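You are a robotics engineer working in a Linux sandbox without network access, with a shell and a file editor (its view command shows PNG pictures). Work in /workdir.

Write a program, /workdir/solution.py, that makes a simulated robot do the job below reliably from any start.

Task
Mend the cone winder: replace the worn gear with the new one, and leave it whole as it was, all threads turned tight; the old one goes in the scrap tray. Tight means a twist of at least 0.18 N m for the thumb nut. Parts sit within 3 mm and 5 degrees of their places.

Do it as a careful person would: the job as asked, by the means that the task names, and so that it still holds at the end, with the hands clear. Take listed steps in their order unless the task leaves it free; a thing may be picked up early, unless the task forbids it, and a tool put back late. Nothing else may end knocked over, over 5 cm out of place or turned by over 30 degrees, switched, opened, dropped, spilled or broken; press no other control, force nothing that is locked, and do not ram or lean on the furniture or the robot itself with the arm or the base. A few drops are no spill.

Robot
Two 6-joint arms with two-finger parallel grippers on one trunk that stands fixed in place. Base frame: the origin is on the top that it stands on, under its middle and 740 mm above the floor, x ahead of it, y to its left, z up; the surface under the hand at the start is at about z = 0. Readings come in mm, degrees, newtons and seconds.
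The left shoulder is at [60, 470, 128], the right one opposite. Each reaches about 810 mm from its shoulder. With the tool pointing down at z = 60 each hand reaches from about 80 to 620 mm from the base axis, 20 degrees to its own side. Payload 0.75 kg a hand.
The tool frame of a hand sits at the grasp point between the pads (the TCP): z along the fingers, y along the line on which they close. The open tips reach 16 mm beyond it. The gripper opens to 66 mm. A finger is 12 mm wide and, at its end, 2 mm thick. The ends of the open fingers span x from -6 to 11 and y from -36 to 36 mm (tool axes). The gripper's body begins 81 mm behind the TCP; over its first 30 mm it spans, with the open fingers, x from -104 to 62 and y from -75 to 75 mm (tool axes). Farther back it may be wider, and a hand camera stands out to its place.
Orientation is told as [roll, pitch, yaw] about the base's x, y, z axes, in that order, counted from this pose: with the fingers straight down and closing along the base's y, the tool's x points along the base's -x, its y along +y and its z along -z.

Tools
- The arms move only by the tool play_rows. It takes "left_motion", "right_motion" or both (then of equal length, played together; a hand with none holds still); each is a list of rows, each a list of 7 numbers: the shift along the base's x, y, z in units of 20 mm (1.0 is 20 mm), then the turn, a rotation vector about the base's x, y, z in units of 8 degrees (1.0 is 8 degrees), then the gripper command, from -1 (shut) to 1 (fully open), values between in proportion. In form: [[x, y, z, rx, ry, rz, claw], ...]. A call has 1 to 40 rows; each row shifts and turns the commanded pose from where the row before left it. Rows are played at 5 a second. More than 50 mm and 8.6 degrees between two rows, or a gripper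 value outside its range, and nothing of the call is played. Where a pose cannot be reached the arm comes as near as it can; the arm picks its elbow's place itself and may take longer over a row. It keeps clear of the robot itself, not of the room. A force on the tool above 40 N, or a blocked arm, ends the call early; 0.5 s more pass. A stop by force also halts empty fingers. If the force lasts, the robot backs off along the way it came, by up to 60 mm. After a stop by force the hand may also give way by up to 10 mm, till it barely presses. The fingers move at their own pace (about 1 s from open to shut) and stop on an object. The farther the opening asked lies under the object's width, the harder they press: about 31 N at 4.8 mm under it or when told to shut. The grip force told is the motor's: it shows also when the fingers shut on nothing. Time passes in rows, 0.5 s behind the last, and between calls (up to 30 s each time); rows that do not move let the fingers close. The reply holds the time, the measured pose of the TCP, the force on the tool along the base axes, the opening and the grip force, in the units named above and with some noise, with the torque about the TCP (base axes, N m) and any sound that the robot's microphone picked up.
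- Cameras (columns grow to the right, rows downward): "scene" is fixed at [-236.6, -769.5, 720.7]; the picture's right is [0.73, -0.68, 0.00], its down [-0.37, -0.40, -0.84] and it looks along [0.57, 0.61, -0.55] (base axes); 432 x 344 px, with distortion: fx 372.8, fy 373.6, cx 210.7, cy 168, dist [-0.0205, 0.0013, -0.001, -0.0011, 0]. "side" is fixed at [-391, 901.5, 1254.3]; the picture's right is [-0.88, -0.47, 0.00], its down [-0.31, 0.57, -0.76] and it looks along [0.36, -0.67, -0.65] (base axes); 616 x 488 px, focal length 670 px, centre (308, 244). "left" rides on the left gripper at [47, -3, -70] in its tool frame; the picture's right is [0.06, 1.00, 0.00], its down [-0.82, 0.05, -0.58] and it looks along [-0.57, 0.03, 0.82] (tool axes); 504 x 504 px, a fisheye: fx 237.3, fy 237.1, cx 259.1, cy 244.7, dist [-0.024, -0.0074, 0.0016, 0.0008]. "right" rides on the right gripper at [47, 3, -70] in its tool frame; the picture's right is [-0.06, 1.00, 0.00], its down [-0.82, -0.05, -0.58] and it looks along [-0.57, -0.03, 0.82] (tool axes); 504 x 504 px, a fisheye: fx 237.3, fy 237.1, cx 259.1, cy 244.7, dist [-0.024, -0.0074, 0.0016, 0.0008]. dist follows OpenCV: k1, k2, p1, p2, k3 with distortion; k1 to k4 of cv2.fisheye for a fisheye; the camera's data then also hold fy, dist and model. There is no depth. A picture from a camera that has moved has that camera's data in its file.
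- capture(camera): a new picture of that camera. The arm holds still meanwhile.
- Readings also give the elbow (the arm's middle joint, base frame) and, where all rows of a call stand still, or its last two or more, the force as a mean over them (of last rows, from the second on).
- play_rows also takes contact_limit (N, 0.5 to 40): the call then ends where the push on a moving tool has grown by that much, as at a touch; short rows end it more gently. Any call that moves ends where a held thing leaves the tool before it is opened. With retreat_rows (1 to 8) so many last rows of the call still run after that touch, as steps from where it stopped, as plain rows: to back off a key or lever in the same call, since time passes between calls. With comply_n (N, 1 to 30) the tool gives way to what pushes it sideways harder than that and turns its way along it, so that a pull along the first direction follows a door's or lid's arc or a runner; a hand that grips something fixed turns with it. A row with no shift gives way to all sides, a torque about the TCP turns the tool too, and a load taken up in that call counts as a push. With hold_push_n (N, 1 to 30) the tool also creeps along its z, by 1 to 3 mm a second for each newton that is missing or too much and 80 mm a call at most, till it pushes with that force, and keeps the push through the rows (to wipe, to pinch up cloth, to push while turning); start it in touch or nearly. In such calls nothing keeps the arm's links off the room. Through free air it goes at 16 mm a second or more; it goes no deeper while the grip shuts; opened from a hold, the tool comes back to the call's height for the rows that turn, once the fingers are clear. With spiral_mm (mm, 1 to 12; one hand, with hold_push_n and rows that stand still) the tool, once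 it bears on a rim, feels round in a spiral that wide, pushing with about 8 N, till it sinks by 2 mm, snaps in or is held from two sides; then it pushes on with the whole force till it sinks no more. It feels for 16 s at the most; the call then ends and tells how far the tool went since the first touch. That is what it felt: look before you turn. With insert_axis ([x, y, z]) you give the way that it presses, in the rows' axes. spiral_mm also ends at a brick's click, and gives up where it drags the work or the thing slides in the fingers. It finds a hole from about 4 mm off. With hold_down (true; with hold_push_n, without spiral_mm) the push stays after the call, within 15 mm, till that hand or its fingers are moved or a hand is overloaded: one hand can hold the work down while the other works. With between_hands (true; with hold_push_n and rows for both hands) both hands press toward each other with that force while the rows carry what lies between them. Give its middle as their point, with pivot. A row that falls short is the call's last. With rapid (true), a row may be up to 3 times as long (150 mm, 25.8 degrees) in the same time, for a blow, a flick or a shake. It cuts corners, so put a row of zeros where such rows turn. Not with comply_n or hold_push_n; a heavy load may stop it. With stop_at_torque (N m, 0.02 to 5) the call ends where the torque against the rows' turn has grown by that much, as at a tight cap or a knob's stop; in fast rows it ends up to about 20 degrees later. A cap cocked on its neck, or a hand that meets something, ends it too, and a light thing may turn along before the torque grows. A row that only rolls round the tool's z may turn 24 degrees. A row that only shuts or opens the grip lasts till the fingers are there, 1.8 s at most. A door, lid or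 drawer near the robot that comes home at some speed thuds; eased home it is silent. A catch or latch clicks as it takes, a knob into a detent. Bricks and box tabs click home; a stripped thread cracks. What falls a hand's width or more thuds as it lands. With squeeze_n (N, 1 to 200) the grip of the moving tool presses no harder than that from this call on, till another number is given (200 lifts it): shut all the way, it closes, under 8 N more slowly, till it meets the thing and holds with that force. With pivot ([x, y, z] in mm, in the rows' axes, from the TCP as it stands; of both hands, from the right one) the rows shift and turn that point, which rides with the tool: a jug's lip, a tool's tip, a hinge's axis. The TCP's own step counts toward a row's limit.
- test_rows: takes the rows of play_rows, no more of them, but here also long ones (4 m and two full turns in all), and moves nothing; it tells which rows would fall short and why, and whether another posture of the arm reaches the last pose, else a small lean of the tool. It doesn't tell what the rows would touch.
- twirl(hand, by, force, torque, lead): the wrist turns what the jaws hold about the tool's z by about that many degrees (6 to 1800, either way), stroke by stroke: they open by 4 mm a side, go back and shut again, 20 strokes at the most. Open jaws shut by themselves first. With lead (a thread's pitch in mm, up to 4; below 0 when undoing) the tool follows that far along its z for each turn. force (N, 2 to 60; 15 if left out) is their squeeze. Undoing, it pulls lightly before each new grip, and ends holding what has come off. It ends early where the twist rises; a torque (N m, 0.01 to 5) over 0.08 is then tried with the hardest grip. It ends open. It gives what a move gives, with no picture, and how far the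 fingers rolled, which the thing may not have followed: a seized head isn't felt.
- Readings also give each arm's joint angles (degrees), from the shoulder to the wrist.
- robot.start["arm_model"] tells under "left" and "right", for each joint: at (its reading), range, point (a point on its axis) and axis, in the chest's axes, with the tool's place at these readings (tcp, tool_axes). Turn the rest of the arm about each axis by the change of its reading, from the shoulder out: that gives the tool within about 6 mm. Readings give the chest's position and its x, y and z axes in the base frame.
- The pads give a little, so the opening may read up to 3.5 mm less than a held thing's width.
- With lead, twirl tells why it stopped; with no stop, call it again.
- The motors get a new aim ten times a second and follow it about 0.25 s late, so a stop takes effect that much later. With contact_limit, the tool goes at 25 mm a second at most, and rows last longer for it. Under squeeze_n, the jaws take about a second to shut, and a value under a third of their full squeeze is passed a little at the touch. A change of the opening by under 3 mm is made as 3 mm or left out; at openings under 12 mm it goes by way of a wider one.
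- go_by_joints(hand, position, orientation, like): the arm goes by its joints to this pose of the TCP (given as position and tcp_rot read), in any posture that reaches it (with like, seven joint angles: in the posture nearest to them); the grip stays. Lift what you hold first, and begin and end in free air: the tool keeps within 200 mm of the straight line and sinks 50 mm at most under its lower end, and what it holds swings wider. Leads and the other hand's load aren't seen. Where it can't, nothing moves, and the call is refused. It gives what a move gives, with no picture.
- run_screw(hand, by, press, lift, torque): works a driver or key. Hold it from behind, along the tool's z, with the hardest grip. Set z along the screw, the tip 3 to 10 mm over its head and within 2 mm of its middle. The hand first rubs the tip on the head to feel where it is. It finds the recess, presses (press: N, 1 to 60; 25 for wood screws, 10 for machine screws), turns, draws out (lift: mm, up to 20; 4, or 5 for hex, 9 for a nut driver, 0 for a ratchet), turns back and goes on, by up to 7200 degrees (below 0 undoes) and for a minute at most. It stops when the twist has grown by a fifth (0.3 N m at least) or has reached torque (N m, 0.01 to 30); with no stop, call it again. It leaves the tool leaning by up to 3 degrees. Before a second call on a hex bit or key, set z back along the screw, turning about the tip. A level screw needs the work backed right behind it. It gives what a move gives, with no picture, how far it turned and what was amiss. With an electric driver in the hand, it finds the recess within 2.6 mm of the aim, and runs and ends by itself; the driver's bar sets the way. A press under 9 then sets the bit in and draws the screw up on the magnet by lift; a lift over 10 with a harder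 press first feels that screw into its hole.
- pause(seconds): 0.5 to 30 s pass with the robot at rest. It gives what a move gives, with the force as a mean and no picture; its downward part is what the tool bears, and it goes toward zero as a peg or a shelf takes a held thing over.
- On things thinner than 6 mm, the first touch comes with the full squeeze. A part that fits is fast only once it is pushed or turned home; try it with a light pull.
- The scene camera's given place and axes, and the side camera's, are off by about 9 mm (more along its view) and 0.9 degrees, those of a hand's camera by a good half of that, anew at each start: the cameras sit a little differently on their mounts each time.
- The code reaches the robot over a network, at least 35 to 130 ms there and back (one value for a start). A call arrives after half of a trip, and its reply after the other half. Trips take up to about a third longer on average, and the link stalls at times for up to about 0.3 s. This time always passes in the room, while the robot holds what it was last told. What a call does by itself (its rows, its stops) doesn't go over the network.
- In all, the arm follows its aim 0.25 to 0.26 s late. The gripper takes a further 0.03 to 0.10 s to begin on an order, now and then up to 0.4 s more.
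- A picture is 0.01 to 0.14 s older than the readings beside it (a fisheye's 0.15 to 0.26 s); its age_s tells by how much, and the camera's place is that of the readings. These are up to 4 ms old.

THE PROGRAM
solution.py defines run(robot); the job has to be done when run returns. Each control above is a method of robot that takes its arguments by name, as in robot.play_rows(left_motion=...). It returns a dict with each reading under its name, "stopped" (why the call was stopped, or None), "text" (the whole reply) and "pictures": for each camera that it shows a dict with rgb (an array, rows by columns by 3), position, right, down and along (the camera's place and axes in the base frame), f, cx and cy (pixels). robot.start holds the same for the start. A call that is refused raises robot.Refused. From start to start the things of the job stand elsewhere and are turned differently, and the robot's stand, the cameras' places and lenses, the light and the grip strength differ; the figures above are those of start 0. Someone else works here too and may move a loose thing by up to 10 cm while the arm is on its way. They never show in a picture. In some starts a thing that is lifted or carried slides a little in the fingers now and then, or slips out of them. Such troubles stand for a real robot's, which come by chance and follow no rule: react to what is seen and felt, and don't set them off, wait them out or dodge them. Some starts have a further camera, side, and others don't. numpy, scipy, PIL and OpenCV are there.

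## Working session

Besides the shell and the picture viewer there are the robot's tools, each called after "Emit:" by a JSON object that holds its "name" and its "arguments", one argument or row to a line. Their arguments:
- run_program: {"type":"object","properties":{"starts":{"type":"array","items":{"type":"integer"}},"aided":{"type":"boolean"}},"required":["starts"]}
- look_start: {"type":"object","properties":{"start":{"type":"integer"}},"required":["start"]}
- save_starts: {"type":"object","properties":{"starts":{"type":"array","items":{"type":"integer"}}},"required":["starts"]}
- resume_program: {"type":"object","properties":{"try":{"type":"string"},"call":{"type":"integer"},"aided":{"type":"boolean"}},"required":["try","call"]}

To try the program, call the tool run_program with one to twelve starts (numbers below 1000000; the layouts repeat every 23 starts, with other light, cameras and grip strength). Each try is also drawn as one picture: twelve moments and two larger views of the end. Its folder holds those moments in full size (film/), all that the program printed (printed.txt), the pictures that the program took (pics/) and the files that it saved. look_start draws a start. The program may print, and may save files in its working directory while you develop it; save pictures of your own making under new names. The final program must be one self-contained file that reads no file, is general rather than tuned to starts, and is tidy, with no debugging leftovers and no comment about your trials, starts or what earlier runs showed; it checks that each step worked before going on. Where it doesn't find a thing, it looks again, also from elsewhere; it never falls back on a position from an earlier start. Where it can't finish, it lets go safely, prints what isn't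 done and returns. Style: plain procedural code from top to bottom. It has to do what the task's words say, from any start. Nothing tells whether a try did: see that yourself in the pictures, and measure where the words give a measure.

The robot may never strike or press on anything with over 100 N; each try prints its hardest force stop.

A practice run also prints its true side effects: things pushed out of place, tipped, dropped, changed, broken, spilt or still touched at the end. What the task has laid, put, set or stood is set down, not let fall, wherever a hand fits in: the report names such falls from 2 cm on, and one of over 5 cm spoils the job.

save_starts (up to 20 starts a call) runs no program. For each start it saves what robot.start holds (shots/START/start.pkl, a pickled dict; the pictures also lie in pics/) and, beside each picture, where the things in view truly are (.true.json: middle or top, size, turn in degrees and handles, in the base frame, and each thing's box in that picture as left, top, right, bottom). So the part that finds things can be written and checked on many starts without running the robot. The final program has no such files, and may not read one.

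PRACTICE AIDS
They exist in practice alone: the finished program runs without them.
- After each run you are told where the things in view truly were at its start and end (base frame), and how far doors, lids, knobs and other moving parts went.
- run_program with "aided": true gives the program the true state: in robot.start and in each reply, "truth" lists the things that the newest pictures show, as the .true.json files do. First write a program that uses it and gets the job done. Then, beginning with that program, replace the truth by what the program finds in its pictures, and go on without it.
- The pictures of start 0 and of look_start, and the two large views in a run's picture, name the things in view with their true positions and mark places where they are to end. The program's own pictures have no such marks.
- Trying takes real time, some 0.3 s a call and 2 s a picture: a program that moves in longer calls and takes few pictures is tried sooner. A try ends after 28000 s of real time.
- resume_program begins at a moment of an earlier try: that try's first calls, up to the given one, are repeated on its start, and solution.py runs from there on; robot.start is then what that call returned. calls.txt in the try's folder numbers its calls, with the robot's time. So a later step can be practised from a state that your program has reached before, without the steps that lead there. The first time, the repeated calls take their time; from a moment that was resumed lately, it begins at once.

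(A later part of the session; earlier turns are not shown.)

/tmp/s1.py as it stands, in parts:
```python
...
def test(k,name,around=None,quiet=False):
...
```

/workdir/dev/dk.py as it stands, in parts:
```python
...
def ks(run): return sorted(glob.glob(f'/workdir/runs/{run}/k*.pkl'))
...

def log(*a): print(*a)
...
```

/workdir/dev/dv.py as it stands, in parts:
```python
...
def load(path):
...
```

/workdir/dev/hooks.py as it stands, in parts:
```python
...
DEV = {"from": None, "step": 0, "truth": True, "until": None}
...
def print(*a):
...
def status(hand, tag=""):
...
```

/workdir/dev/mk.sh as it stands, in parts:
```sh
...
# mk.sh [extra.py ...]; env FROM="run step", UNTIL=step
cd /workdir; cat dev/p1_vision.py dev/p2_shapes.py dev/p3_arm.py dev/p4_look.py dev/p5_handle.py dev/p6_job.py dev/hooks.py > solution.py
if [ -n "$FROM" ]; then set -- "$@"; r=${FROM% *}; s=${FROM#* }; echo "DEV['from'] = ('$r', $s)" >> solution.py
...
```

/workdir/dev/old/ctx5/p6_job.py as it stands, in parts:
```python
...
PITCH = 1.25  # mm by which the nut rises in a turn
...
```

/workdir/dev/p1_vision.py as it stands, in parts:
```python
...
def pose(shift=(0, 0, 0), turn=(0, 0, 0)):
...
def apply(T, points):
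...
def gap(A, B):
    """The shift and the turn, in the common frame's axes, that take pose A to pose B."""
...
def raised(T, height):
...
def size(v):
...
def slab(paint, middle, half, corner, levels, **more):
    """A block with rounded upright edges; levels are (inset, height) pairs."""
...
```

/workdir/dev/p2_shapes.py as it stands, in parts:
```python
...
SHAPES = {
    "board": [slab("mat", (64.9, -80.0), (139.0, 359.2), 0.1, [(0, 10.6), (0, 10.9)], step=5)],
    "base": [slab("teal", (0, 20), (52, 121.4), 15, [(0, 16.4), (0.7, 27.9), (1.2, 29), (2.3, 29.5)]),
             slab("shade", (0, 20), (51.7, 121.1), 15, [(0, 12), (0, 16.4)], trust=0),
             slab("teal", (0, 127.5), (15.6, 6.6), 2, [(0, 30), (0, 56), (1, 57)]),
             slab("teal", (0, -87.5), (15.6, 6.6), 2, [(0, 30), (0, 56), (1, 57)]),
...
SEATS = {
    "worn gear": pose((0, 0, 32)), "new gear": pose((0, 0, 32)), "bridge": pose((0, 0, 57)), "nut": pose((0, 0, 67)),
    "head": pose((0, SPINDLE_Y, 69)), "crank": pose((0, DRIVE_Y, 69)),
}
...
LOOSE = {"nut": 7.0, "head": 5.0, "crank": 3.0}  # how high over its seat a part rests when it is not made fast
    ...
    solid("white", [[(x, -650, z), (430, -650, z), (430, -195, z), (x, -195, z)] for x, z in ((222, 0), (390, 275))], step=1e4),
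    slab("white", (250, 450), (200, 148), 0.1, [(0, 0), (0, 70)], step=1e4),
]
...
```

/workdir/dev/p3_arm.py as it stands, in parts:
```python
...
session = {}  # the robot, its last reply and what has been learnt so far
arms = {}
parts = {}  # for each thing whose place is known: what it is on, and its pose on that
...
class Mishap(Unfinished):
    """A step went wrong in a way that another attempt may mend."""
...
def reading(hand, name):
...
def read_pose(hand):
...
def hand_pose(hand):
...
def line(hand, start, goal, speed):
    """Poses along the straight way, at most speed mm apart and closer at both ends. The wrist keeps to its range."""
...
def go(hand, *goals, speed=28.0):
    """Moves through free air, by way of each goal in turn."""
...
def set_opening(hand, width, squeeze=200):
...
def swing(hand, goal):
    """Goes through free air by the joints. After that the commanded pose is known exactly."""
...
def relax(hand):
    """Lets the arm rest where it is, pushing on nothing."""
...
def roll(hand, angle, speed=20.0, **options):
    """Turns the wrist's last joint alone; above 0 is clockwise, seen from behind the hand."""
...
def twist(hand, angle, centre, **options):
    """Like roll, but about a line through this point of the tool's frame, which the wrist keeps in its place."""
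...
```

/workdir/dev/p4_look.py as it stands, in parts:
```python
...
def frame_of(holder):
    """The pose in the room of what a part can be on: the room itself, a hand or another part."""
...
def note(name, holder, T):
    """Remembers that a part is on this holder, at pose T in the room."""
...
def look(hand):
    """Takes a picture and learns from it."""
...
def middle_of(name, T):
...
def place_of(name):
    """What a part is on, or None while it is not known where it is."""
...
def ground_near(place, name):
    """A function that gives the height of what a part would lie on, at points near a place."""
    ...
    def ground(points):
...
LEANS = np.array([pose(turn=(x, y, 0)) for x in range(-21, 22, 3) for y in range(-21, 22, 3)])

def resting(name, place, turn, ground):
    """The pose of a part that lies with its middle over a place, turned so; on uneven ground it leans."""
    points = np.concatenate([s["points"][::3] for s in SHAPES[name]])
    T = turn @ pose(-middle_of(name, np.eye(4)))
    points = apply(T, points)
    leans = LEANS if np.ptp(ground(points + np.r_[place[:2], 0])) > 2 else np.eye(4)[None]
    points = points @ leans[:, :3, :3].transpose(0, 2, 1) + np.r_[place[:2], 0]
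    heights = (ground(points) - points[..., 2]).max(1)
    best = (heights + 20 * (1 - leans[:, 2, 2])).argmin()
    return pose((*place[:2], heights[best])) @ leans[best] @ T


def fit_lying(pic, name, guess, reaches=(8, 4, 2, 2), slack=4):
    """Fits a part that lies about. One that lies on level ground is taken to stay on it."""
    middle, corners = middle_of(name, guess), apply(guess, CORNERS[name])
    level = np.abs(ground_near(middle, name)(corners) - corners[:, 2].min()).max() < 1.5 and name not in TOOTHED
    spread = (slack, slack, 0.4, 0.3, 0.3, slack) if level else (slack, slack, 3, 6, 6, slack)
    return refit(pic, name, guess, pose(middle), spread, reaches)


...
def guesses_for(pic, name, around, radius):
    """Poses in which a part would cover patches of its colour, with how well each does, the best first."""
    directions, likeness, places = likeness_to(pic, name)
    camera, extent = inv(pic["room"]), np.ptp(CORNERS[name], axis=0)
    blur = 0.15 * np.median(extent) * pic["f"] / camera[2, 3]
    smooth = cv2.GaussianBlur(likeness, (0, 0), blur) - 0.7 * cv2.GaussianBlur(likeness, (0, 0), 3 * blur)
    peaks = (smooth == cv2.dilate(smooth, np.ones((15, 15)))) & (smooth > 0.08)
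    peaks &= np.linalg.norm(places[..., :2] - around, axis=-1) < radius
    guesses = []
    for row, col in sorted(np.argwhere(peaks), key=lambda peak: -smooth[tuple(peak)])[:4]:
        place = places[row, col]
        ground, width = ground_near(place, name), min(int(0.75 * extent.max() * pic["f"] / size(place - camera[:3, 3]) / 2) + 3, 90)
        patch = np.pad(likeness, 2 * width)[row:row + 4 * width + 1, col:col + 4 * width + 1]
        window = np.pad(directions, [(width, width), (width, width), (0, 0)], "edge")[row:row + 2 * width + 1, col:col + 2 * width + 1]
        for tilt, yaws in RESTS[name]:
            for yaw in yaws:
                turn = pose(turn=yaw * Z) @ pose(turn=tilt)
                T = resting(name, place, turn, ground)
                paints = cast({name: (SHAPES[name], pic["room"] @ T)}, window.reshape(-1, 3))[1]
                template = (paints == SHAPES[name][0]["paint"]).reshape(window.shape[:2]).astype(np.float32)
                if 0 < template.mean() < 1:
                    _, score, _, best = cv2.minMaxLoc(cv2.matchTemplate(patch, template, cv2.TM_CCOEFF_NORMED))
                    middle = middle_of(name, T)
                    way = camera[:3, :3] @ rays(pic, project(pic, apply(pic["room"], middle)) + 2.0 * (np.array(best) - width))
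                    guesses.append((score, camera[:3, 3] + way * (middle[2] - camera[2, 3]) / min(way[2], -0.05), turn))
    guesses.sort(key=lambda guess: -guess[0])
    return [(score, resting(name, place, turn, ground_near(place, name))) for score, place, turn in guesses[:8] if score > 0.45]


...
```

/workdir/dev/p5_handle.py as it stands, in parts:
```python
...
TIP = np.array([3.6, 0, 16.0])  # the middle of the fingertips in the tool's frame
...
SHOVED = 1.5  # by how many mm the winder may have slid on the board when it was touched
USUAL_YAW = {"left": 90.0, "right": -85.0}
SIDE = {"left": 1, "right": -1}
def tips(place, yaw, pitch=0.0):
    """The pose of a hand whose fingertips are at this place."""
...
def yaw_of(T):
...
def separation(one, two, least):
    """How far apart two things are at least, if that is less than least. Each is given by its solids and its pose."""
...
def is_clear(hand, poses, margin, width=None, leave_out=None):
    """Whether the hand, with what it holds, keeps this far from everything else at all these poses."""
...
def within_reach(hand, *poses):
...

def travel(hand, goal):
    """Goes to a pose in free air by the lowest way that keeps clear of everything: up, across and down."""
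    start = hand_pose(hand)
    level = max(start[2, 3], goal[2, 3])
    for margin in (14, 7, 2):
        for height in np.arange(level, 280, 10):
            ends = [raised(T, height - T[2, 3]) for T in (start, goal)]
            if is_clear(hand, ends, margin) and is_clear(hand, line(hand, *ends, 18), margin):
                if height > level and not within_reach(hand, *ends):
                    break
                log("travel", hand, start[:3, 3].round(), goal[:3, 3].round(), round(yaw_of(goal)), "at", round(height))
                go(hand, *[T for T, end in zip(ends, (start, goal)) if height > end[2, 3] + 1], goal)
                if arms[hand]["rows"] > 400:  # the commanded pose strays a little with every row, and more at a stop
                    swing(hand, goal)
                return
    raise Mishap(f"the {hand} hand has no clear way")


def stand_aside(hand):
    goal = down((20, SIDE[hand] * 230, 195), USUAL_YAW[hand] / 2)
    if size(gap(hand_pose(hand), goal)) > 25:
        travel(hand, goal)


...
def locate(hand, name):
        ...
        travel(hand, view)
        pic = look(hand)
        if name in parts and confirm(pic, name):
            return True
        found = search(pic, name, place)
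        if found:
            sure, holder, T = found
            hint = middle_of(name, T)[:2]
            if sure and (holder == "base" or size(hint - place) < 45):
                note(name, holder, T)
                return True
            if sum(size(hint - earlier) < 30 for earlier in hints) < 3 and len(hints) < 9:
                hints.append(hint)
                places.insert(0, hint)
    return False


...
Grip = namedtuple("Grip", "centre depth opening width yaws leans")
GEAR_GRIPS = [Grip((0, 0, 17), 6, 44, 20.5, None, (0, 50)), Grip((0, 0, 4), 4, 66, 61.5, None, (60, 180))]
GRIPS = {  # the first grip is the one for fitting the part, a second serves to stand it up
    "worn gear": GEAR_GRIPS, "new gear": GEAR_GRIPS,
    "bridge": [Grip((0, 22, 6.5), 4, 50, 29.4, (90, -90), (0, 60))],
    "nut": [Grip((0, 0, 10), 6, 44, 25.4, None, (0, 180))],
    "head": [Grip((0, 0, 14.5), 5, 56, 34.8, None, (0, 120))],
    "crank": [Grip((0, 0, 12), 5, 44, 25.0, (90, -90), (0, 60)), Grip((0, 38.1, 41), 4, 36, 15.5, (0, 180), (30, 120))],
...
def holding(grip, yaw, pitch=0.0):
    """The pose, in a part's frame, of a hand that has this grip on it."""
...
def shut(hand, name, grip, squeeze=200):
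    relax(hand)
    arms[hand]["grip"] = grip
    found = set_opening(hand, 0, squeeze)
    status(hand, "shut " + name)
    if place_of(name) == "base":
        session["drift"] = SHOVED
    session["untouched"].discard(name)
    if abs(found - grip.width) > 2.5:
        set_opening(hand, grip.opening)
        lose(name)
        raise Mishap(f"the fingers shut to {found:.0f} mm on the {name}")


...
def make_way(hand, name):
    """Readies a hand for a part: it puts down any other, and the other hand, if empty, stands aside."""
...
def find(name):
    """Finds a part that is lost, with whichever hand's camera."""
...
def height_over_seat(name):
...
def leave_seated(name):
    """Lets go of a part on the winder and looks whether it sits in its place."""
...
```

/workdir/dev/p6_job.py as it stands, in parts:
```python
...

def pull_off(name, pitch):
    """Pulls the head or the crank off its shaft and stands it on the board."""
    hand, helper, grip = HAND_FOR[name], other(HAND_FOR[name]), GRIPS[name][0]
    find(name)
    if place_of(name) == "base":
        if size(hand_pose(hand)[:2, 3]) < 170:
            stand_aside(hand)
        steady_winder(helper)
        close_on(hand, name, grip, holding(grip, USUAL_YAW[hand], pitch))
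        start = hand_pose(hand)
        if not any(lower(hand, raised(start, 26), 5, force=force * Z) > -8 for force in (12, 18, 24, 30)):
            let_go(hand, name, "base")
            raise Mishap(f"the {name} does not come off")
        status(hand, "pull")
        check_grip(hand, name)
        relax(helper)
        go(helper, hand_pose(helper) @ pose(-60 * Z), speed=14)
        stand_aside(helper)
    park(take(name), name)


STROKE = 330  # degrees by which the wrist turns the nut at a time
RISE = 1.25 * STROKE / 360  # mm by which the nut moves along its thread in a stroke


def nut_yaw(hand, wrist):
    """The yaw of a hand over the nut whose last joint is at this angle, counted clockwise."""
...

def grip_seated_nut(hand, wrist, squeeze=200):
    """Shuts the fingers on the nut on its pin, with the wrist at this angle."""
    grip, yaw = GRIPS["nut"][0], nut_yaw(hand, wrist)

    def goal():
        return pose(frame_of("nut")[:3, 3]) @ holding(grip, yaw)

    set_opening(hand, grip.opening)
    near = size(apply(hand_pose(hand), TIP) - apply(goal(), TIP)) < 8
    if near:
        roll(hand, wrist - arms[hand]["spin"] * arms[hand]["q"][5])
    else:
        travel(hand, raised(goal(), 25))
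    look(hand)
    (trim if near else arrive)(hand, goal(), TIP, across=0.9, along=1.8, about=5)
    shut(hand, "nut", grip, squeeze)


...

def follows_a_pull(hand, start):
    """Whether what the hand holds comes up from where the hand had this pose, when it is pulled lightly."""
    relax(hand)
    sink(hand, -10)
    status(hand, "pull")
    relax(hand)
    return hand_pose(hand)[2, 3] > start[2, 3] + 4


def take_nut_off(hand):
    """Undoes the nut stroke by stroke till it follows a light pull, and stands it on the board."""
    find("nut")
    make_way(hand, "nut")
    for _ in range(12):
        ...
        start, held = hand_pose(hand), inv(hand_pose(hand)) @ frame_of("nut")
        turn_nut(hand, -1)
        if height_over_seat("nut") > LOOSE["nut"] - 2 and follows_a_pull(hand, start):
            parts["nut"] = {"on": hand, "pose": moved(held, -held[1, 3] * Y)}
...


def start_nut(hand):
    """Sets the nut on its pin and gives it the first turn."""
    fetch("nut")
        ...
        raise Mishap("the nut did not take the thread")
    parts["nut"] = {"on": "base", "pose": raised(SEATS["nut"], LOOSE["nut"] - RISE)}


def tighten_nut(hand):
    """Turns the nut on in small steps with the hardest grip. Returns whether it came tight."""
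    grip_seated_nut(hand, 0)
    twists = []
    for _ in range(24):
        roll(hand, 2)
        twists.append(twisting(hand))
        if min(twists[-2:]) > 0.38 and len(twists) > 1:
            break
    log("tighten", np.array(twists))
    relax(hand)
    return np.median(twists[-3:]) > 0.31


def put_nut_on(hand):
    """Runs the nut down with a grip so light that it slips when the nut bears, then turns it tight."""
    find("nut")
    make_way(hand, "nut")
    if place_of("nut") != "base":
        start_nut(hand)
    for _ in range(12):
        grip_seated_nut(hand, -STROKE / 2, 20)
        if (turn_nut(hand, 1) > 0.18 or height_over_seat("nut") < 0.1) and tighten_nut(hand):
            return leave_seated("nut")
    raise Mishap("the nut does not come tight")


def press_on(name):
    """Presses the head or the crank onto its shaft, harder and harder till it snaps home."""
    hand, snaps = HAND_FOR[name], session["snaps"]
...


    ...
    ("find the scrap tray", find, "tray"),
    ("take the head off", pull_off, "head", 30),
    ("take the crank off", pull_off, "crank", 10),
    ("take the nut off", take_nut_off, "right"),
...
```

```bash
cd /workdir; sed -n '/STEP 2/,$p' runs/039_start3/log.txt | grep -v "\] look" | head -50 | cut -c1-200; grep -n "STEP 6" -A8 runs/039_start9/log.txt | cut -c1-200; cat /tmp/s1.py
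```

```text
[62] STEP 2 find new gear
[62] travel left [ -1.  41. 176.] [ 20. 230. 195.] 45 at 195
[68] travel right [  19. -229.  196.] [ -17. -245.  130.] -85 at 196
[72] search new gear 0.93 [-107.04 -185.97   12.05] [0. 0. 1.] 166 0.76 [-108.78 -185.91   13.46] [ 0.16 -0.01  0.99]
[72] search new gear 0.85 [ -99.99 -188.96   14.65] [ 0.    0.31 -0.95] 51 0.22 [-102.17 -189.04   13.91] [ 0.01  0.32 -0.95]
[72] search new gear 0.85 [ -99.91 -187.21   12.05] [ 0.  0. -1.] 69 0.28 [-105.26 -186.66   10.92] [ 0.   -0.01 -1.  ]
[72] search new gear 0.84 [ -99.91 -185.5    14.65] [-0.    0.31 -0.95] 60 0.25 [-103.79 -184.8    14.15] [-0.03  0.31 -0.95]
[72] search new gear 0.83 [-101.75 -188.66   13.9 ] [-0.    0.2  -0.98] 57 0.23 [-104.99 -187.34   13.25] [ 0.01  0.22 -0.98]
[72] search new gear 0.82 [ -98.18 -185.83   14.72] [ 0.01  0.32 -0.95] 60 0.27 [-101.85 -184.48   14.3 ] [-0.03  0.34 -0.94]
[72] search new gear 0.81 [ -98.26 -189.25   14.72] [-0.01  0.32 -0.95] 48 0.22 [-100.64 -190.31   14.28] [ 0.    0.33 -0.95]
[72] search new gear 0.81 [-101.67 -185.19   13.9 ] [ 0.    0.2  -0.98] 62 0.24 [-105.22 -186.05   13.47] [ 0.02  0.2  -0.98]
[72] travel right [ -18. -246.  131.] [-106. -221.  130.] -85 at 131
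[75] search new gear 0.94 [-106.34 -186.08   15.32] [-0.1   0.    0.99] 116 0.38 [-108.99 -185.38   14.59] [-0.03  0.03  1.  ]
[75] search new gear 0.92 [-103.37 -185.94   15.87] [ 0.    0.59 -0.81] 97 0.41 [-102.81 -186.27   14.43] [-0.05  0.53 -0.85]
[75] search new gear 0.92 [-103.43 -184.34   15.87] [ 0.    0.59 -0.81] 120 0.51 [-104.06 -182.91   14.52] [ 0.03  0.49 -0.87]
[75] search new gear 0.92 [-103.31 -187.55   15.87] [ 0.    0.59 -0.81] 74 0.32 [-102.69 -189.36   15.74] [-0.01  0.58 -0.81]
[75] search new gear 0.9 [-104.81 -187.61   15.87] [ 0.    0.59 -0.81] 75 0.31 [-105.15 -191.41   15.35] [ 0.04  0.56 -0.83]
[75] search new gear 0.9 [-104.98 -182.76   14.65] [-0.    0.31 -0.95] 90 0.34 [-109.13 -182.33   13.38] [ 0.    0.31 -0.95]
[75] search new gear 0.9 [-103.49 -182.74   15.87] [ 0.    0.59 -0.81] 71 0.31 [-105.39 -179.51   15.69] [ 0.02  0.57 -0.82]
[75] search new gear 0.9 [-106.43 -184.43   14.72] [-0.01  0.32 -0.95] 75 0.29 [-110.74 -182.49   13.8 ] [-0.03  0.32 -0.95]
[75] travel right [-105. -220.  132.] [ -75. -203.  130.] -35 at 132
[80] search new gear 0.94 [-106.9  -186.32   15.32] [-0.1   0.    0.99] 118 0.39 [-109.02 -185.91   14.42] [-0.03  0.02  1.  ]
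[80] search new gear 0.92 [-102.57 -185.98   15.87] [ 0.    0.59 -0.81] 107 0.44 [-102.74 -186.87   14.59] [-0.07  0.53 -0.85]
[80] search new gear 0.91 [-103.82 -184.99   15.87] [ 0.    0.59 -0.81] 91 0.38 [-103.31 -183.25   15.43] [ 0.03  0.53 -0.85]
[80] search new gear 0.91 [-103.51 -187.14   15.87] [ 0.    0.59 -0.81] 75 0.31 [-102.67 -189.91   15.71] [-0.02  0.58 -0.82]
[80] search new gear 0.9 [-104.45 -188.29   15.87] [ 0.    0.59 -0.81] 73 0.31 [-105.27 -192.04   15.2 ] [ 0.04  0.57 -0.82]
[80] search new gear 0.89 [-107.25 -184.12   15.87] [ 0.    0.59 -0.81] 71 0.31 [-108.59 -179.74   15.34] [-0.02  0.55 -0.84]
[80] search new gear 0.89 [-107.25 -184.12   14.72] [-0.01  0.32 -0.95] 71 0.27 [-110.48 -183.04   14.05] [-0.04  0.3  -0.95]
[80] search new gear 0.89 [-104.13 -182.84   15.87] [ 0.    0.59 -0.81] 84 0.35 [-105.62 -180.63   15.87] [ 0.01  0.53 -0.85]
[80] travel right [ -76. -203.  131.] [ -69. -178.  130.] 15 at 131
[84] search new gear 0.94 [-106.06 -186.67   15.32] [-0.1   0.    0.99] 105 0.41 [-108.81 -185.58   14.46] [-0.03 -0.    1.  ]
[84] search new gear 0.92 [-102.96 -186.     15.87] [ 0.    0.59 -0.81] 93 0.39 [-102.61 -185.35   14.39] [-0.01  0.53 -0.85]
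[84] search new gear 0.92 [-102.65 -187.46   15.87] [ 0.    0.59 -0.81] 86 0.36 [-103.21 -189.03   15.46] [-0.02  0.53 -0.85]
[84] search new gear 0.91 [-103.27 -184.55   15.87] [ 0.    0.59 -0.81] 81 0.34 [-102.62 -182.19   15.38] [-0.06  0.56 -0.82]
[84] search new gear 0.9 [-103.92 -189.24   15.87] [ 0.    0.59 -0.81] 78 0.32 [-105.06 -191.45   16.1 ] [ 0.04  0.55 -0.84]
[84] search new gear 0.89 [-105.79 -188.11   14.65] [ 0.    0.31 -0.95] 76 0.29 [-108.45 -189.13   14.05] [ 0.03  0.3  -0.95]
[84] search new gear 0.89 [-105.79 -188.11   14.72] [ 0.01  0.32 -0.95] 71 0.27 [-110.52 -188.89   14.2 ] [-0.01  0.32 -0.95]
[84] search new gear 0.89 [-106.4  -185.19   14.72] [-0.01  0.32 -0.95] 74 0.27 [-110.66 -182.46   13.97] [ 0.    0.31 -0.95]
[84] travel right [ -70. -180.  131.] [  23. -365.  130.] -85 at 131
[91] search new gear 0.66 [ -83.92 -282.     17.55] [-0.05  0.5  -0.86] 0 0.0 [ -83.92 -282.     17.55] [-0.08  0.5  -0.86]
[91] search new gear 0.61 [  78.15 -459.13   14.65] [-0.    0.31 -0.95] 0 0.0 [  78.15 -459.13   14.65] [ 0.01  0.31 -0.95]
[91] search new gear 0.61 [  78.2  -459.12   13.9 ] [ 0.    0.2  -0.98] 0 0.0 [  78.2  -459.12   13.9 ] [-0.01  0.2  -0.98]
[91] search new gear 0.61 [  78.2  -459.12   13.9 ] [-0.    0.2  -0.98] 0 0.0 [  78.2  -459.12   13.9 ] [-0.01  0.2  -0.98]
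[91] search new gear 0.61 [  78.32 -459.09   12.05] [ 0.  0. -1.] 0 0.0 [  78.32 -459.09   12.05] [-0.  0. -1.]
[91] search new gear 0.61 [  77.72 -456.65   14.72] [-0.01  0.32 -0.95] 0 0.0 [  77.72 -456.65   14.72] [-0.02  0.32 -0.95]
[91] search new gear 0.6 [  81.8  -469.35   17.97] [0.   0.16 0.99] 1 0.01 [  81.03 -469.92   17.98] [0.01 0.16 0.99]
[91] search new gear 0.6 [  77.68 -456.67   15.43] [ 0.    0.26 -0.97] 1 0.0 [  78.74 -455.93   15.4 ] [ 0.02  0.26 -0.97]
[91] travel right [  22. -365.  132.] [ -81. -317.  130.] -85 at 132
[94] search new gear 0.52 [-100.32 -238.12   14.72] [-0.01  0.32 -0.95] 4 0.02 [ -99.72 -238.29   14.75] [-0.01  0.32 -0.95]
[94] search new gear 0.49 [-100.32 -238.12   15.87] [ 0.    0.59 -0.81] 11 0.05 [-100.45 -238.32   15.83] [-0.05  0.59 -0.81]
97:[199] STEP 6 take_nut_off right
98-[199] travel left [-16. 206.  60.] [ 20. 230. 195.] 45 at 195
99-[214] travel right [  22. -231.  195.] [ -0.  -3. 112.] -90 at 195
100-[214] Mishap: the way is out of the right arm's reach
101-[218] travel right [  24. -232.  195.] [ -0.  -3. 112.] -90 at 195
102-[218] Mishap: the way is out of the right arm's reach
103-[223] travel right [  25. -232.  194.] [ -0.  -3. 112.] -90 at 194
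104-[223] Mishap: the way is out of the right arm's reach
105-[227] travel right [  26. -232.  194.] [ -0.  -3. 112.] -90 at 194
import sys; sys.path.insert(0,'/workdir/dev')
from dk import *
import dk
def test(k,name,around=None,quiet=False):
    p=loadk(k); enter(p); session['last seen']={}
    old=frame_of(name) if name in parts else None
    if name in parts: del parts[name]
    cam=inv(p['room'])[:3,3]
    t=time.time(); dk.log=(lambda *a:None) if quiet else print
    r=search(p,name,np.array(around if around is not None else (middle_of(name,old)[:2] if old is not None else cam[:2])))
    print('==>',k[-24:],name,'cam',cam.round(),None if r is None else (r[0],r[1],middle_of(name,r[2]).round(1),r[2][2,:3].round(2)),'was',None if old is None else middle_of(name,old).round(1),round(time.time()-t,1),'s')
    return p,r
```

```bash
cd /workdir; grep "travel left" runs/039_start3/log.txt | cut -c1-120; python3 - <<'E'
import json,glob
d=json.load(open(glob.glob('/workdir/shots/3/pics/*side*.true.json')[0])) if glob.glob('/workdir/shots/3/pics/*side*.true.json') else json.load(open(glob.glob('/workdir/shots/3/pics/*scene*.true.json')[0]))
for t in (d['things'] if isinstance(d,dict) else d): print({k:v for k,v in t.items() if k!='box'})
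E
```

```text
[62] travel left [ -1.  41. 176.] [ 20. 230. 195.] 45 at 195
[166] travel left [ 21. 230. 194.] [-20. 245. 130.] 90 at 194
[170] travel left [-20. 246. 130.] [ 20. 365. 130.] 90 at 130
[173] travel left [ 20. 365. 130.] [201. 413. 130.] 90 at 130
[177] travel left [203. 413. 130.] [ 96. 401. 130.] 90 at 130
[180] travel left [ 97. 402. 130.] [227. 452. 130.] 90 at 130
[183] travel left [228. 453. 129.] [346. 462. 130.] 90 at 130
[186] travel left [345. 462. 130.] [222. 506. 130.] 90 at 130
[190] travel left [222. 507. 129.] [259. 438. 130.] 40 at 130
[194] travel left [259. 439. 130.] [119. 512. 130.] 90 at 130
[198] travel left [119. 511. 129.] [261. 425. 130.] -10 at 130
[204] travel left [261. 424. 130.] [353. 471. 130.] 85 at 130
[210] travel left [353. 471. 130.] [130. 185. 130.] 90 at 130
[216] travel left [129. 186. 129.] [-110.  125.  130.] 90 at 140
[220] travel left [-111.  126.  129.] [100.  35. 130.] 90 at 150
[225] travel left [100.  35. 128.] [-110.  365.  130.] 90 at 160
[239] travel left [-108.  365.  161.] [ 20. 230. 195.] 45 at 195
{'name': 'drive gear', 'centre': [255.0, 82.0, 58.0], 'size': [79.0, 79.0, 52.0], 'yaw': -90.0, 'tilt': 0, 'foot_top_z': [32.0, 84.0]}
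{'name': 'spindle gear', 'centre': [255.0, -40.0, 58.0], 'size': [35.0, 35.0, 52.0], 'yaw': -90.0, 'tilt': 0, 'foot_top_z': [32.0, 84.0]}
{'name': 'new gear', 'centre': [148.0, -176.0, 17.0], 'size': [63.0, 63.0, 24.0], 'yaw': 3.0, 'tilt': 10, 'foot_top_z': [0.0, 35.0]}
{'name': 'bridge plate', 'centre': [255.0, 30.0, 62.0], 'size': [232.0, 30.0, 10.0], 'yaw': -90.0, 'tilt': 0, 'foot_top_z': [57.0, 67.0]}
{'name': 'thumb nut', 'centre': [255.0, 10.0, 75.0], 'size': [27.0, 27.0, 16.0], 'yaw': -90.0, 'tilt': 0, 'foot_top_z': [67.0, 83.0]}
{'name': 'winding head', 'centre': [255.0, -40.0, 104.0], 'size': [46.0, 46.0, 70.0], 'yaw': -90.0, 'tilt': 0, 'foot_top_z': [69.0, 139.0]}
{'name': 'winder crank', 'centre': [255.0, 99.0, 96.0], 'size': [60.0, 26.0, 54.0], 'yaw': -90.0, 'tilt': 0, 'foot_top_z': [69.0, 123.0]}
{'name': 'worn gear', 'centre': [255.0, 10.0, 44.0], 'size': [63.0, 63.0, 24.0], 'yaw': -84.0, 'tilt': 0, 'foot_top_z': [32.0, 56.0]}
{'name': 'scrap tray', 'top': [270.0, -340.0, 15.0], 'size': [96.0, 96.0], 'yaw': -90.0}
{'name': 'cone winder base', 'centre': [255.0, 30.0, 44.0], 'size': [244.0, 104.0, 67.0], 'yaw': -90.0, 'tilt': 0, 'foot_top_z': [11.0, 78.0]}
{'name': 'cone winder project board', 'centre': [320.0, -70.0, 6.0], 'size': [720.0, 280.0, 11.0], 'yaw': -90.0, 'tilt': 0, 'foot_top_z': [0.0, 11.0]}
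{'name': 'scrap tray', 'centre': [270.0, -340.0, 22.0], 'size': [105.0, 105.0, 22.0], 'yaw': -90.0, 'tilt': 0, 'foot_top_z': [11.0, 33.0]}
{'name': 'cone winder leaflet', 'centre': [585.0, -390.0, 133.0], 'size': [420.0, 193.0, 265.0], 'yaw': -90.0, 'tilt': 0, 'foot_top_z': [0.0, 265.0]}
{'name': 'paper tape roll', 'centre': [650.0, 220.0, 8.0], 'size': [46.0, 46.0, 15.0], 'yaw': -90.0, 'tilt': 0, 'foot_top_z': [0.0, 15.0]}
{'name': 'blue t-shirt', 'centre': [422.0, 421.0, 34.0], 'corners': [[446.0, 523.0, 2.0], [319.0, 346.0, 6.0], [402.0, 314.0, 13.0], [531.0, 411.0, 9.0]], 'top_z': 120.0, 'own_corners': [[422.0, 352.0, 2.0], [422.0, 409.0, 1.0], [516.0, 450.0, 1.0], [340.0, 362.0, 5.0]], 'lies_open': 0.21, 'neck': [427.0, 512.0, 2.0]}
{'name': 'ribbon reel', 'centre': [640.0, 315.0, 11.0], 'size': [80.0, 80.0, 22.0], 'yaw': -20.0, 'tilt': 0, 'foot_top_z': [0.0, 22.0]}
```

View /workdir/runs/039_start3/film.png

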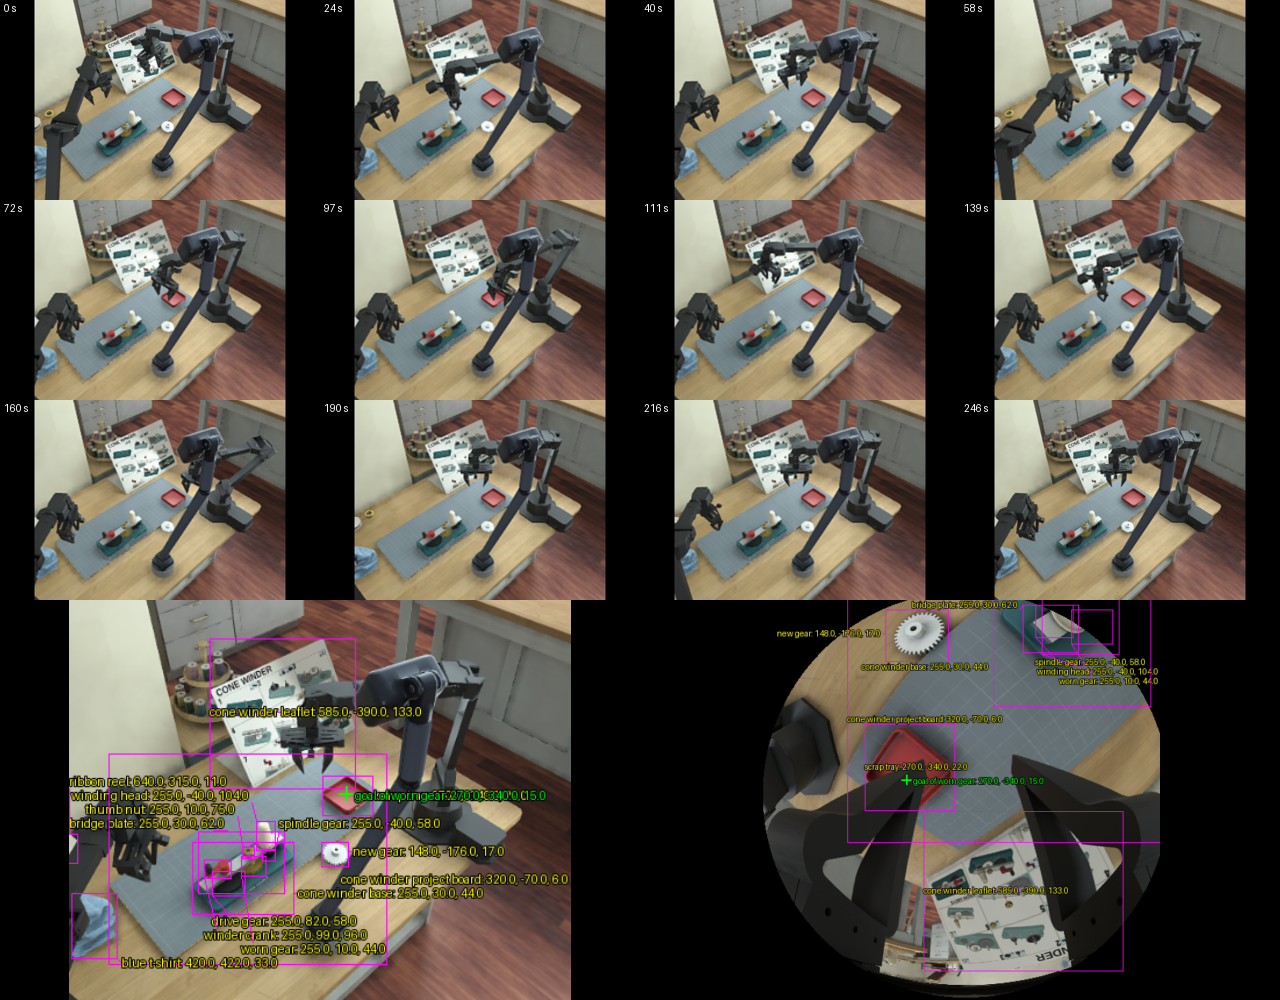

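```bash
cd /workdir; python3 - <<'E'
import json,glob,collections,numpy as np
D=collections.defaultdict(list)
for s in range(26):
    th={}
    for f in glob.glob(f'/workdir/shots/{s}/pics/*.true.json'):
        d=json.load(open(f))
        for t in (d['things'] if isinstance(d,dict) else d):
            if 'centre' in t: th[t['name']]=t
    if 'thumb nut' not in th: continue
    o=np.array(th['thumb nut']['centre'][:2])
    for n,t in th.items():
        D[n].append([*(np.array(t['centre'][:2])-o),t.get('top_z',t.get('foot_top_z',[0,0])[1]),*(t.get('size',[0,0,0])[:2])])
for n,v in D.items():
    v=np.array(v); print(n,len(v),v.min(0),v.max(0))
E
```

```text
drive gear 26 [ 0. 72. 84. 79. 79.] [ 0. 72. 84. 79. 79.]
spindle gear 26 [  0. -50.  84.  35.  35.] [  0. -50.  84.  35.  35.]
new gear 26 [-110. -255.   24.   63.   63.] [ -15. -178.   47.   63.   63.]
bridge plate 26 [  0.  20.  67. 232.  30.] [  0.  20.  67. 232.  30.]
thumb nut 26 [ 0.  0. 83. 27. 27.] [ 0.  0. 83. 27. 27.]
winding head 26 [  0. -50. 139.  46.  46.] [  0. -50. 139.  46.  46.]
winder crank 26 [  0.  89. 123.  60.  26.] [  0.  89. 123.  60.  26.]
worn gear 26 [ 0.  0. 56. 63. 63.] [ 0.  0. 56. 63. 63.]
cone winder base 26 [  0.  20.  78. 244. 104.] [  0.  20.  78. 244. 104.]
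cone winder project board 26 [ 65. -80.  11. 720. 280.] [ 65. -80.  11. 720. 280.]
scrap tray 26 [  15. -350.   33.  105.  105.] [  49. -235.   33.  105.  105.]
cone winder leaflet 26 [ 316. -453.  265.  420.  193.] [ 334. -386.  265.  420.  193.]
paper tape roll 20 [395. 210.  15.  46.  46.] [395. 210.  15.  46.  46.]
blue t-shirt 24 [167. 411. 120.   0.   0.] [167. 411. 120.   0.   0.]
ribbon reel 17 [385. 305.  22.  80.  80.] [385. 305.  22.  80.  80.]
thread spool 1 [ 542. -335.  103.   31.   27.] [ 542. -335.  103.   31.   27.]
```

```bash
cd /workdir; cat runs/03[6-9]*/log.txt runs/03[6-8]*/printed.txt 2>/dev/null | grep "\] shut" | sed -E 's/.*shut ([a-z ]+) (left|right) .* w ([0-9.]+) ([0-9.]+).*/\1 \3/' | sort | uniq -c | awk '{printf "%s; ", $0}' | sed 's/  */ /g'; echo; cat runs/039*/log.txt | grep "twisted" | sed -E 's/.*M \[(.*)\] w.*/\1/' | awk -F, '{printf "%s",$3}'
```

```text
 1 [180] shut right [-0.09 -3.67 85.73] [ -0.26 -0.12 -99.98] F [-0.5, -3.4, -0.1] M [0.04, -0.2, 0.01] w 25.5 32.9 None []; 1 [190] shut right [-0.18 -1.58 86.55] [ 0.35 0.58 -90. ] F [-0.9, 0.9, 1.5] M [0.07, -0.03, 0.0] w 25.8 33.0 None []; 1 [200] shut right [-0.82 -3.49 86.73] [ 0.01 -0.24 -97.35] F [0.2, 1.0, -0.2] M [-0.07, -0.09, 0.01] w 25.8 30.7 None []; 1 [201] shut right [-0.19 -3.54 87.12] [ -0.41 0.26 -99.5 ] F [0.4, -0.7, -0.6] M [0.06, -0.18, 0.0] w 25.5 33.2 None []; 1 [212] shut right [ 0.08 -3.06 89.6 ] [ -0.05 0.74 -89.47] F [0.1, -0.6, 0.1] M [0.07, 0.07, 0.01] w 25.8 33.0 None []; 1 [224] shut right [-0.35 -3.54 88.34] [ -0.16 0. -99.38] F [-1.3, -3.9, -0.3] M [0.09, -0.06, 0.01] w 25.2 33.5 None []; 1 [233] shut right [-0.22 -2.97 91.29] [ 0.21 0.77 -89.77] F [-1.4, -2.0, 0.6] M [0.09, -0.05, -0.04] w 25.8 32.7 None []; 1 [236] shut right [-0.89 -3.42 87.22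] [ 0.26 0.25 -98.52] F [-3.2, -3.6, -0.5] M [0.03, 0.13, 0.02] w 25.5 31.0 None []; 1 [246] shut right [-0.41 -2.93 89.96] [ -0.31 0.23 -98.67] F [-2.0, -2.8, 0.5] M [0.1, -0.04, -0.04] w 25.5 32.4 None []; 1 [255] shut right [ 0.03 -3.37 91. ] [ -0.34 0.92 -89.65] F [-1.6, -3.0, -3.4] M [0.11, -0.12, -0.01] w 25.8 33.0 None []; 1 [256] shut right [-0.85 -3.44 90.24] [ 0.05 0.25 -97.85] F [-1.4, 0.3, -0.1] M [-0.03, -0.03, 0.01] w 25.3 31.3 None []; 1 [266] shut right [-0.33 -2.83 90.18] [ -0.15 0.21 -98.67] F [-1.8, -3.1, 0.4] M [0.08, -0.08, -0.02] w 25.2 33.0 None []; 1 [274] shut right [-0.16 -2.67 92.04] [ 0.07 0.92 -90.06] F [0.6, 0.8, 0.2] M [0.07, -0.03, -0.02] w 25.7 32.6 None []; 1 [276] shut right [-0.76 -2.96 91.05] [ 0.13 0.32 -97.76] F [-0.4, -0.5, 0.1] M [-0.02, 0.0, 0.01] w 25.3 30.5 None []; 1 [290] shut right [-0.42 -2.61 92.16] [ 0.06 0.52 -98.48] F [-0.8, 0.1, 0.6] M [0.06, 0.0, 0.02] w 25.2 33.5 None []; 1 [301] shut right [-0.87 -3.01 90.38] [ 0.1 -0.32 -97.58] F [1.0, 2.5, -0.3] M [-0.03, 0.11, 0.0] w 25.3 30.5 None []; 1 [302] shut right [-0.04 -1.9 92.77] [ 0.52 0.46 -87.69] F [-0.2, -0.6, 0.8] M [0.14, -0.04, 0.0] w 25.3 33.6 None []; 1 [315] shut right [-0.14 -2.54 94.69] [ 0.18 0.42 -98.05] F [-1.3, -0.6, -0.6] M [0.05, 0.01, 0.0] w 25.2 32.5 None []; 1 [322] shut right [-0.56 -2.21 91.71] [ 0.08 -0.33 -97.38] F [-0.6, -1.6, 0.6] M [-0.02, 0.07, 0.0] w 25.3 30.9 None []; 1 [328] shut right [-0.09 -2.47 94.79] [ -0.14 0.5 -89.36] F [-2.1, -3.5, -0.1] M [0.07, -0.04, 0.0] w 25.3 32.5 None []; 1 [344] shut right [-0.98 -2.72 94.37] [ 0.65 0.04 -97.25] F [0.9, 3.1, 0.3] M [-0.07, 0.14, -0.02] w 25.3 30.9 None []; 1 [568] shut right [-2.11 -2.26 94.16] [ 0.24 0.76 -129.58] F [0.0, -0.7, -0.1] M [0.11, -0.04, 0.03] w 25.8 16.0 None []; 1 [589] shut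 right [-2.01 -2.18 92.66] [ 0.39 0.53 -129.18] F [-0.2, -0.3, 0.2] M [0.11, -0.01, 0.01] w 25.8 15.7 None []; 1 [608] shut right [-1.99 -2.46 91.67] [ 0.12 0.7 -129.7 ] F [0.1, 0.7, 0.2] M [0.05, -0.01, 0.01] w 25.8 15.6 None []; 1 [632] shut right [-2.76 -3.41 89.4 ] [ -0.08 0.06 -127.86] F [-0.8, 2.6, -0.3] M [-0.01, -0.02, 0.03] w 25.8 15.2 None []; 1 [654] shut right [-2.48 -3.3 88. ] [ -0.13 0.24 -128.88] F [0.0, 0.7, -0.7] M [0.1, -0.03, 0.01] w 25.8 16.1 None []; 1 [676] shut right [-2.59 -3.6 87.44] [ -0.13 0.23 -128.79] F [0.8, 0.7, -0.1] M [0.07, -0.01, -0.01] w 25.8 15.5 None []; 1 [708] shut right [ 1.19 3.75 91.49] [ 0.26 0.02 71.32] F [0.2, -0.5, 0.0] M [0.08, 0.11, 0.07] w 25.5 32.5 None []; 5 bridge 29.4; 3 crank 24.9; 4 crank 25.0; 4 crank 25.1; 1 crank 25.2; 2 head 34.5; 4 head 34.7; 3 head 34.8; 2 head 34.9; 1 head 35.0; 1 new gear 20.4; 1 new gear 20.6; 2 new gear 20.7; 1 nut 22.8; 1 nut 23.0; 1 nut 23.2; 1 nut 23.5; 1 nut 23.9; 1 nut 25.2; 11 nut 25.3; 5 nut 25.4; 14 nut 25.5; 1 nut 25.6; 1 nut 25.7; 4 nut 25.8; 2 nut 25.9; 4 nut 26.0; 1 nut 26.1; 5 nut 26.2; 2 worn gear 20.7; 3 worn gear 20.9; 
 -0.05 -0.04 -0.06 -0.03 -0.06 -0.07 0.05 0.07 0.03 0.04 0.09 0.04 0.08 0.11 -0.06 -0.07 -0.06 -0.05 0.0 -0.04 -0.04 0.03 0.1 0.05 0.02 0.04 0.03 0.0 -0.03 0.01 -0.01 0.02 0.01 -0.05 -0.08 -0.02 -0.08 -0.04 -0.06 -0.04 -0.03 0.03 0.01 0.0 0.04 0.05 0.07 0.12
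```

```bash
cd /workdir; python3 - <<'E'
s=open('dev/p2_shapes.py').read()
s=s.replace('slab("white", (250, 450), (200, 148), 0.1, [(0, 0), (0, 70)], step=1e4),','slab("white", (250, 450), (200, 148), 0.1, [(0, 0), (0, 122)], step=1e4),')
open('dev/p2_shapes.py','w').write(s)

s=open('dev/p4_look.py').read()
a=s.index('def resting(');b=s.index('def fit_lying(')
s=s[:a]+'''def resting(name, place, turn, ground, scale=1.0):
    """The pose of a part that lies with its middle over a place, turned so; on uneven ground it leans.

    With a scale under or over 1, it is taken to miss or to touch what is just at its edge.
    """
    T = turn @ pose(-middle_of(name, np.eye(4)))
    points = apply(T, np.concatenate([s["points"][::3] for s in SHAPES[name]]))
    heights = (ground(scale * points + np.r_[place[:2], 0]) - LEANS[:, 2, :3] @ points.T).max(1)
    best = (heights + 20 * (1 - LEANS[:, 2, 2])).argmin()
    return pose((*place[:2], heights[best])) @ LEANS[best] @ T


'''+s[b:]
s=s.replace('''    guesses.sort(key=lambda guess: -guess[0])
    return [(score, resting(name, place, turn, ground_near(place, name))) for score, place, turn in guesses[:8] if score > 0.45]
''','''    poses = []
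    for score, place, turn in sorted([guess for guess in guesses if guess[0] > 0.45], key=lambda guess: -guess[0])[:8]:
        free, touching = [resting(name, place, turn, ground_near(place, name), scale) for scale in (0.85, 1.15)]
        poses += [(score, free)] + [(score, touching)] * (size(gap(free, touching)) > 2)
    return poses
''')
open('dev/p4_look.py','w').write(s)

s=open('dev/p5_handle.py').read()
a=s.index('def travel(');b=s.index('def stand_aside(')
s=s[:a]+'''def travel(hand, goal):
    """Goes to a pose in free air: straight up or down, across at a height that is clear and within reach, and to the pose."""
    start = hand_pose(hand)
    low, level = sorted((start[2, 3], goal[2, 3]))
    for margin in (14, 7, 2):
        for height in [*np.arange(level, 280, 10), *np.arange(level - 10, low, -10), low]:
            ends = [raised(T, height - T[2, 3]) for T in (start, goal)]
            corners = [T for T, end in zip(ends, (start, goal)) if abs(height - end[2, 3]) > 1]
            spare = [raised(T, 5) for T in corners]
            if is_clear(hand, ends, margin) and within_reach(hand, *spare) and is_clear(hand, line(hand, *ends, 18), margin):
                log("travel", hand, start[:3, 3].round(), goal[:3, 3].round(), round(yaw_of(goal)), "at", round(height))
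                go(hand, *corners, goal)
                if arms[hand]["rows"] > 400:  # the commanded pose strays a little with every row, and more at a stop
                    swing(hand, goal)
                return
    raise Mishap(f"the {hand} hand has no clear way")


'''+s[b:]
s=s.replace('''            if sure and (holder == "base" or size(hint - place) < 45):
                note(name, holder, T)
                return True
''','''            if sure:
                note(name, holder, T)
                if holder == "base" or size(hint - place) < 45:
                    return True
''')
s=s.replace("if abs(found - grip.width) > 2.5:","if abs(found - grip.width) > max(1.5, 0.07 * grip.width):")
s=s.replace('"nut": [Grip((0, 0, 10), 6, 44, 25.4, None, (0, 180))]','"nut": [Grip((0, 0, 10), 6, 44, 25.7, None, (0, 180))]')
s=s.replace('Grip((0, 0, 17), 6, 44, 20.5, None','Grip((0, 0, 17), 6, 44, 20.7, None')
open('dev/p5_handle.py','w').write(s)

s=open('dev/p6_job.py').read()
a=s.index('def grip_seated_nut(');b=s.index('def follows_a_pull(')
s=s[:a]+'''def grip_seated_nut(hand, wrist):
    """Shuts the fingers on the nut on its pin, with the wrist at this angle."""
    grip, yaw = GRIPS["nut"][0], nut_yaw(hand, wrist)

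    def goal():
        return pose(frame_of("nut")[:3, 3]) @ holding(grip, yaw)

    set_opening(hand, grip.opening)
    near = size(apply(hand_pose(hand), TIP) - apply(goal(), TIP)) < 8
    if near:
        roll(hand, wrist - arms[hand]["spin"] * arms[hand]["q"][5])
    else:
        travel(hand, raised(goal(), 25))
    look(hand)
    (trim if near else arrive)(hand, goal(), TIP, across=0.9, along=1.8, about=5)
    shut(hand, "nut", grip)


def turn_nut(hand, angle):
    """Turns the nut on its pin, clockwise if the angle is above 0. Returns the twist in N m that it then resists with,
    which includes the wrist's own friction of up to 0.1."""
    stopped = twist(hand, angle, TIP)
    if stopped:
        raise Mishap(f"the nut did not turn ({stopped})")
    parts["nut"]["pose"] = raised(SEATS["nut"], np.clip(height_over_seat("nut") - angle / 360 * PITCH, 0, LOOSE["nut"]))
    session["drift"] = SHOVED
    DEV.setdefault("twists", []).append(round(float(-reading(hand, "moment") @ read_pose(hand)[:3, 2]), 2))
    return -reading(hand, "moment") @ read_pose(hand)[:3, 2]


'''+s[b:]
s=s.replace('''RISE = 1.25 * STROKE / 360  # mm by which the nut moves along its thread in a stroke
''','''PITCH = 1.25  # mm by which it moves along its thread in a full turn
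''')
s=s.replace('''        turn_nut(hand, -1)
''','''        turn_nut(hand, -STROKE)
        status(hand, "twisted")
        relax(hand)
''')
s=s.replace('''LOOSE["nut"] - RISE)}''','''LOOSE["nut"] - PITCH)}''')
a=s.index('def tighten_nut(');b=s.index('def press_on(')
s=s[:a]+'''def tighten_nut(hand):
    """Turns the nut on in small steps, till the fingers are about to slip over its flutes. Returns whether it came tight."""
    grip_seated_nut(hand, 0)
    twists = [0.0]
    while len(twists) < 24 and sorted(twists)[-2:][0] < 0.38:
        twists.append(turn_nut(hand, 2))
    log("tighten", np.array(twists)); DEV["twists"] = []
    relax(hand)
    return sorted(twists)[-2] > 0.31


def put_nut_on(hand):
    """Runs the nut down in short steps, so that the fingers do not slip far when it bears, and then turns it tight."""
    find("nut")
    make_way(hand, "nut")
    if place_of("nut") != "base":
        start_nut(hand)
    for _ in range(12):
        grip_seated_nut(hand, -STROKE / 2)
        DEV["twists"] = []
        bears = any(turn_nut(hand, 20) > 0.22 for _ in range(STROKE // 20))
        status(hand, f"twisted {DEV['twists']}")
        relax(hand)
        if bears and tighten_nut(hand):
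            return leave_seated("nut")
    raise Mishap("the nut does not come tight")


'''+s[b:]
open('dev/p6_job.py','w').write(s)
E
cat > /tmp/a3.py <<'E'
exec(open('/workdir/dev/dk.py').read())
fs=finger_shape
for yaw in (-90,-85,-80,-78):
    L=tips((0,4,84.6),85,20); R=SEATS['head']@holding(GRIPS['head'][0],yaw,30)
    print(yaw,[round(separation((fs(16),L),(fs(56),R@pose(-b*Z)),100),1) for b in (0,20,55)], round(separation((fs(56),R),(SHAPES['base']+SHAPES['crank'][:0],np.eye(4)),100),1))
E
python3 /tmp/a3.py; ls runs/039_start3 | grep k0 | head -5; cat > /tmp/a4.py <<'E'
exec(open('/tmp/s1.py').read())
for k in ks('039_start3')[:4]: test(k,'new gear',(-107,-186),True)
E
python3 /tmp/a4.py
```

```text
-90 [np.float64(-9.1), np.float64(5.0), np.float64(31.7)] 20.7
-85 [np.float64(-10.8), np.float64(3.1), np.float64(29.7)] 20.7
-80 [np.float64(-12.5), np.float64(1.4), np.float64(27.6)] 20.7
-78 [np.float64(-13.3), np.float64(0.7), np.float64(26.8)] 20.7
k0071.8_0.pkl
k0074.8_1.pkl
k0079.8_2.pkl
k0084.1_3.pkl
k0090.7_4.pkl
==> 039_start3/k0071.8_0.pkl new gear cam [ -20. -201.  199.] (True, 'room', array([-106.9, -186.1,   17.3]), array([ 0.17, -0.01,  0.98])) was None 0.6 s
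==> 039_start3/k0074.8_1.pkl new gear cam [-108. -175.  201.] (True, 'room', array([-106.8, -185.6,   17.7]), array([ 0.16, -0.01,  0.99])) was None 0.7 s
==> 039_start3/k0079.8_2.pkl new gear cam [-111. -177.  199.] (True, 'room', array([-107. , -186.1,   17.6]), array([ 0.17, -0.01,  0.99])) was None 0.7 s
==> 039_start3/k0084.1_3.pkl new gear cam [-113. -190.  200.] (True, 'room', array([-106.6, -185.7,   18. ]), array([ 0.17, -0.01,  0.98])) was None 0.6 s
```

```bash
cd /workdir; python3 - <<'E'
s=open('dev/p5_handle.py').read()
s=s.replace('USUAL_YAW = {"left": 90.0, "right": -85.0}','USUAL_YAW = {"left": 90.0, "right": -80.0}')
open('dev/p5_handle.py','w').write(s)
s=open('dev/p6_job.py').read()
s=s.replace('def pull_off(name, pitch):','def pull_off(name, yaw, pitch):').replace('holding(grip, USUAL_YAW[hand], pitch))','holding(grip, yaw, pitch))')
s=s.replace('pull_off, "head", 30)','pull_off, "head", -85, 30)').replace('pull_off, "crank", 10)','pull_off, "crank", 90, 10)')
open('dev/p6_job.py','w').write(s)
E
grep -n "twisting\|RISE\|squeeze" dev/p*.py; dev/mk.sh
```

```text
dev/p3_arm.py:272:def set_opening(hand, width, squeeze=200):
dev/p3_arm.py:274:    play(hand, [row_of(hand, np.zeros(6))], squeeze_n=squeeze)
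dev/p5_handle.py:178:def shut(hand, name, grip, squeeze=200):
dev/p5_handle.py:181:    found = set_opening(hand, 0, squeeze)
```

```bash
cd /workdir; sed -i 's/def set_opening(hand, width, squeeze=200):/def set_opening(hand, width):/; s/play(hand, \[row_of(hand, np.zeros(6))\], squeeze_n=squeeze)/play(hand, [row_of(hand, np.zeros(6))])/' dev/p3_arm.py; sed -i 's/def shut(hand, name, grip, squeeze=200):/def shut(hand, name, grip):/; s/set_opening(hand, 0, squeeze)/set_opening(hand, 0)/' dev/p5_handle.py; dev/mk.sh; grep -n squeeze solution.py
```

```text
(no output)
```

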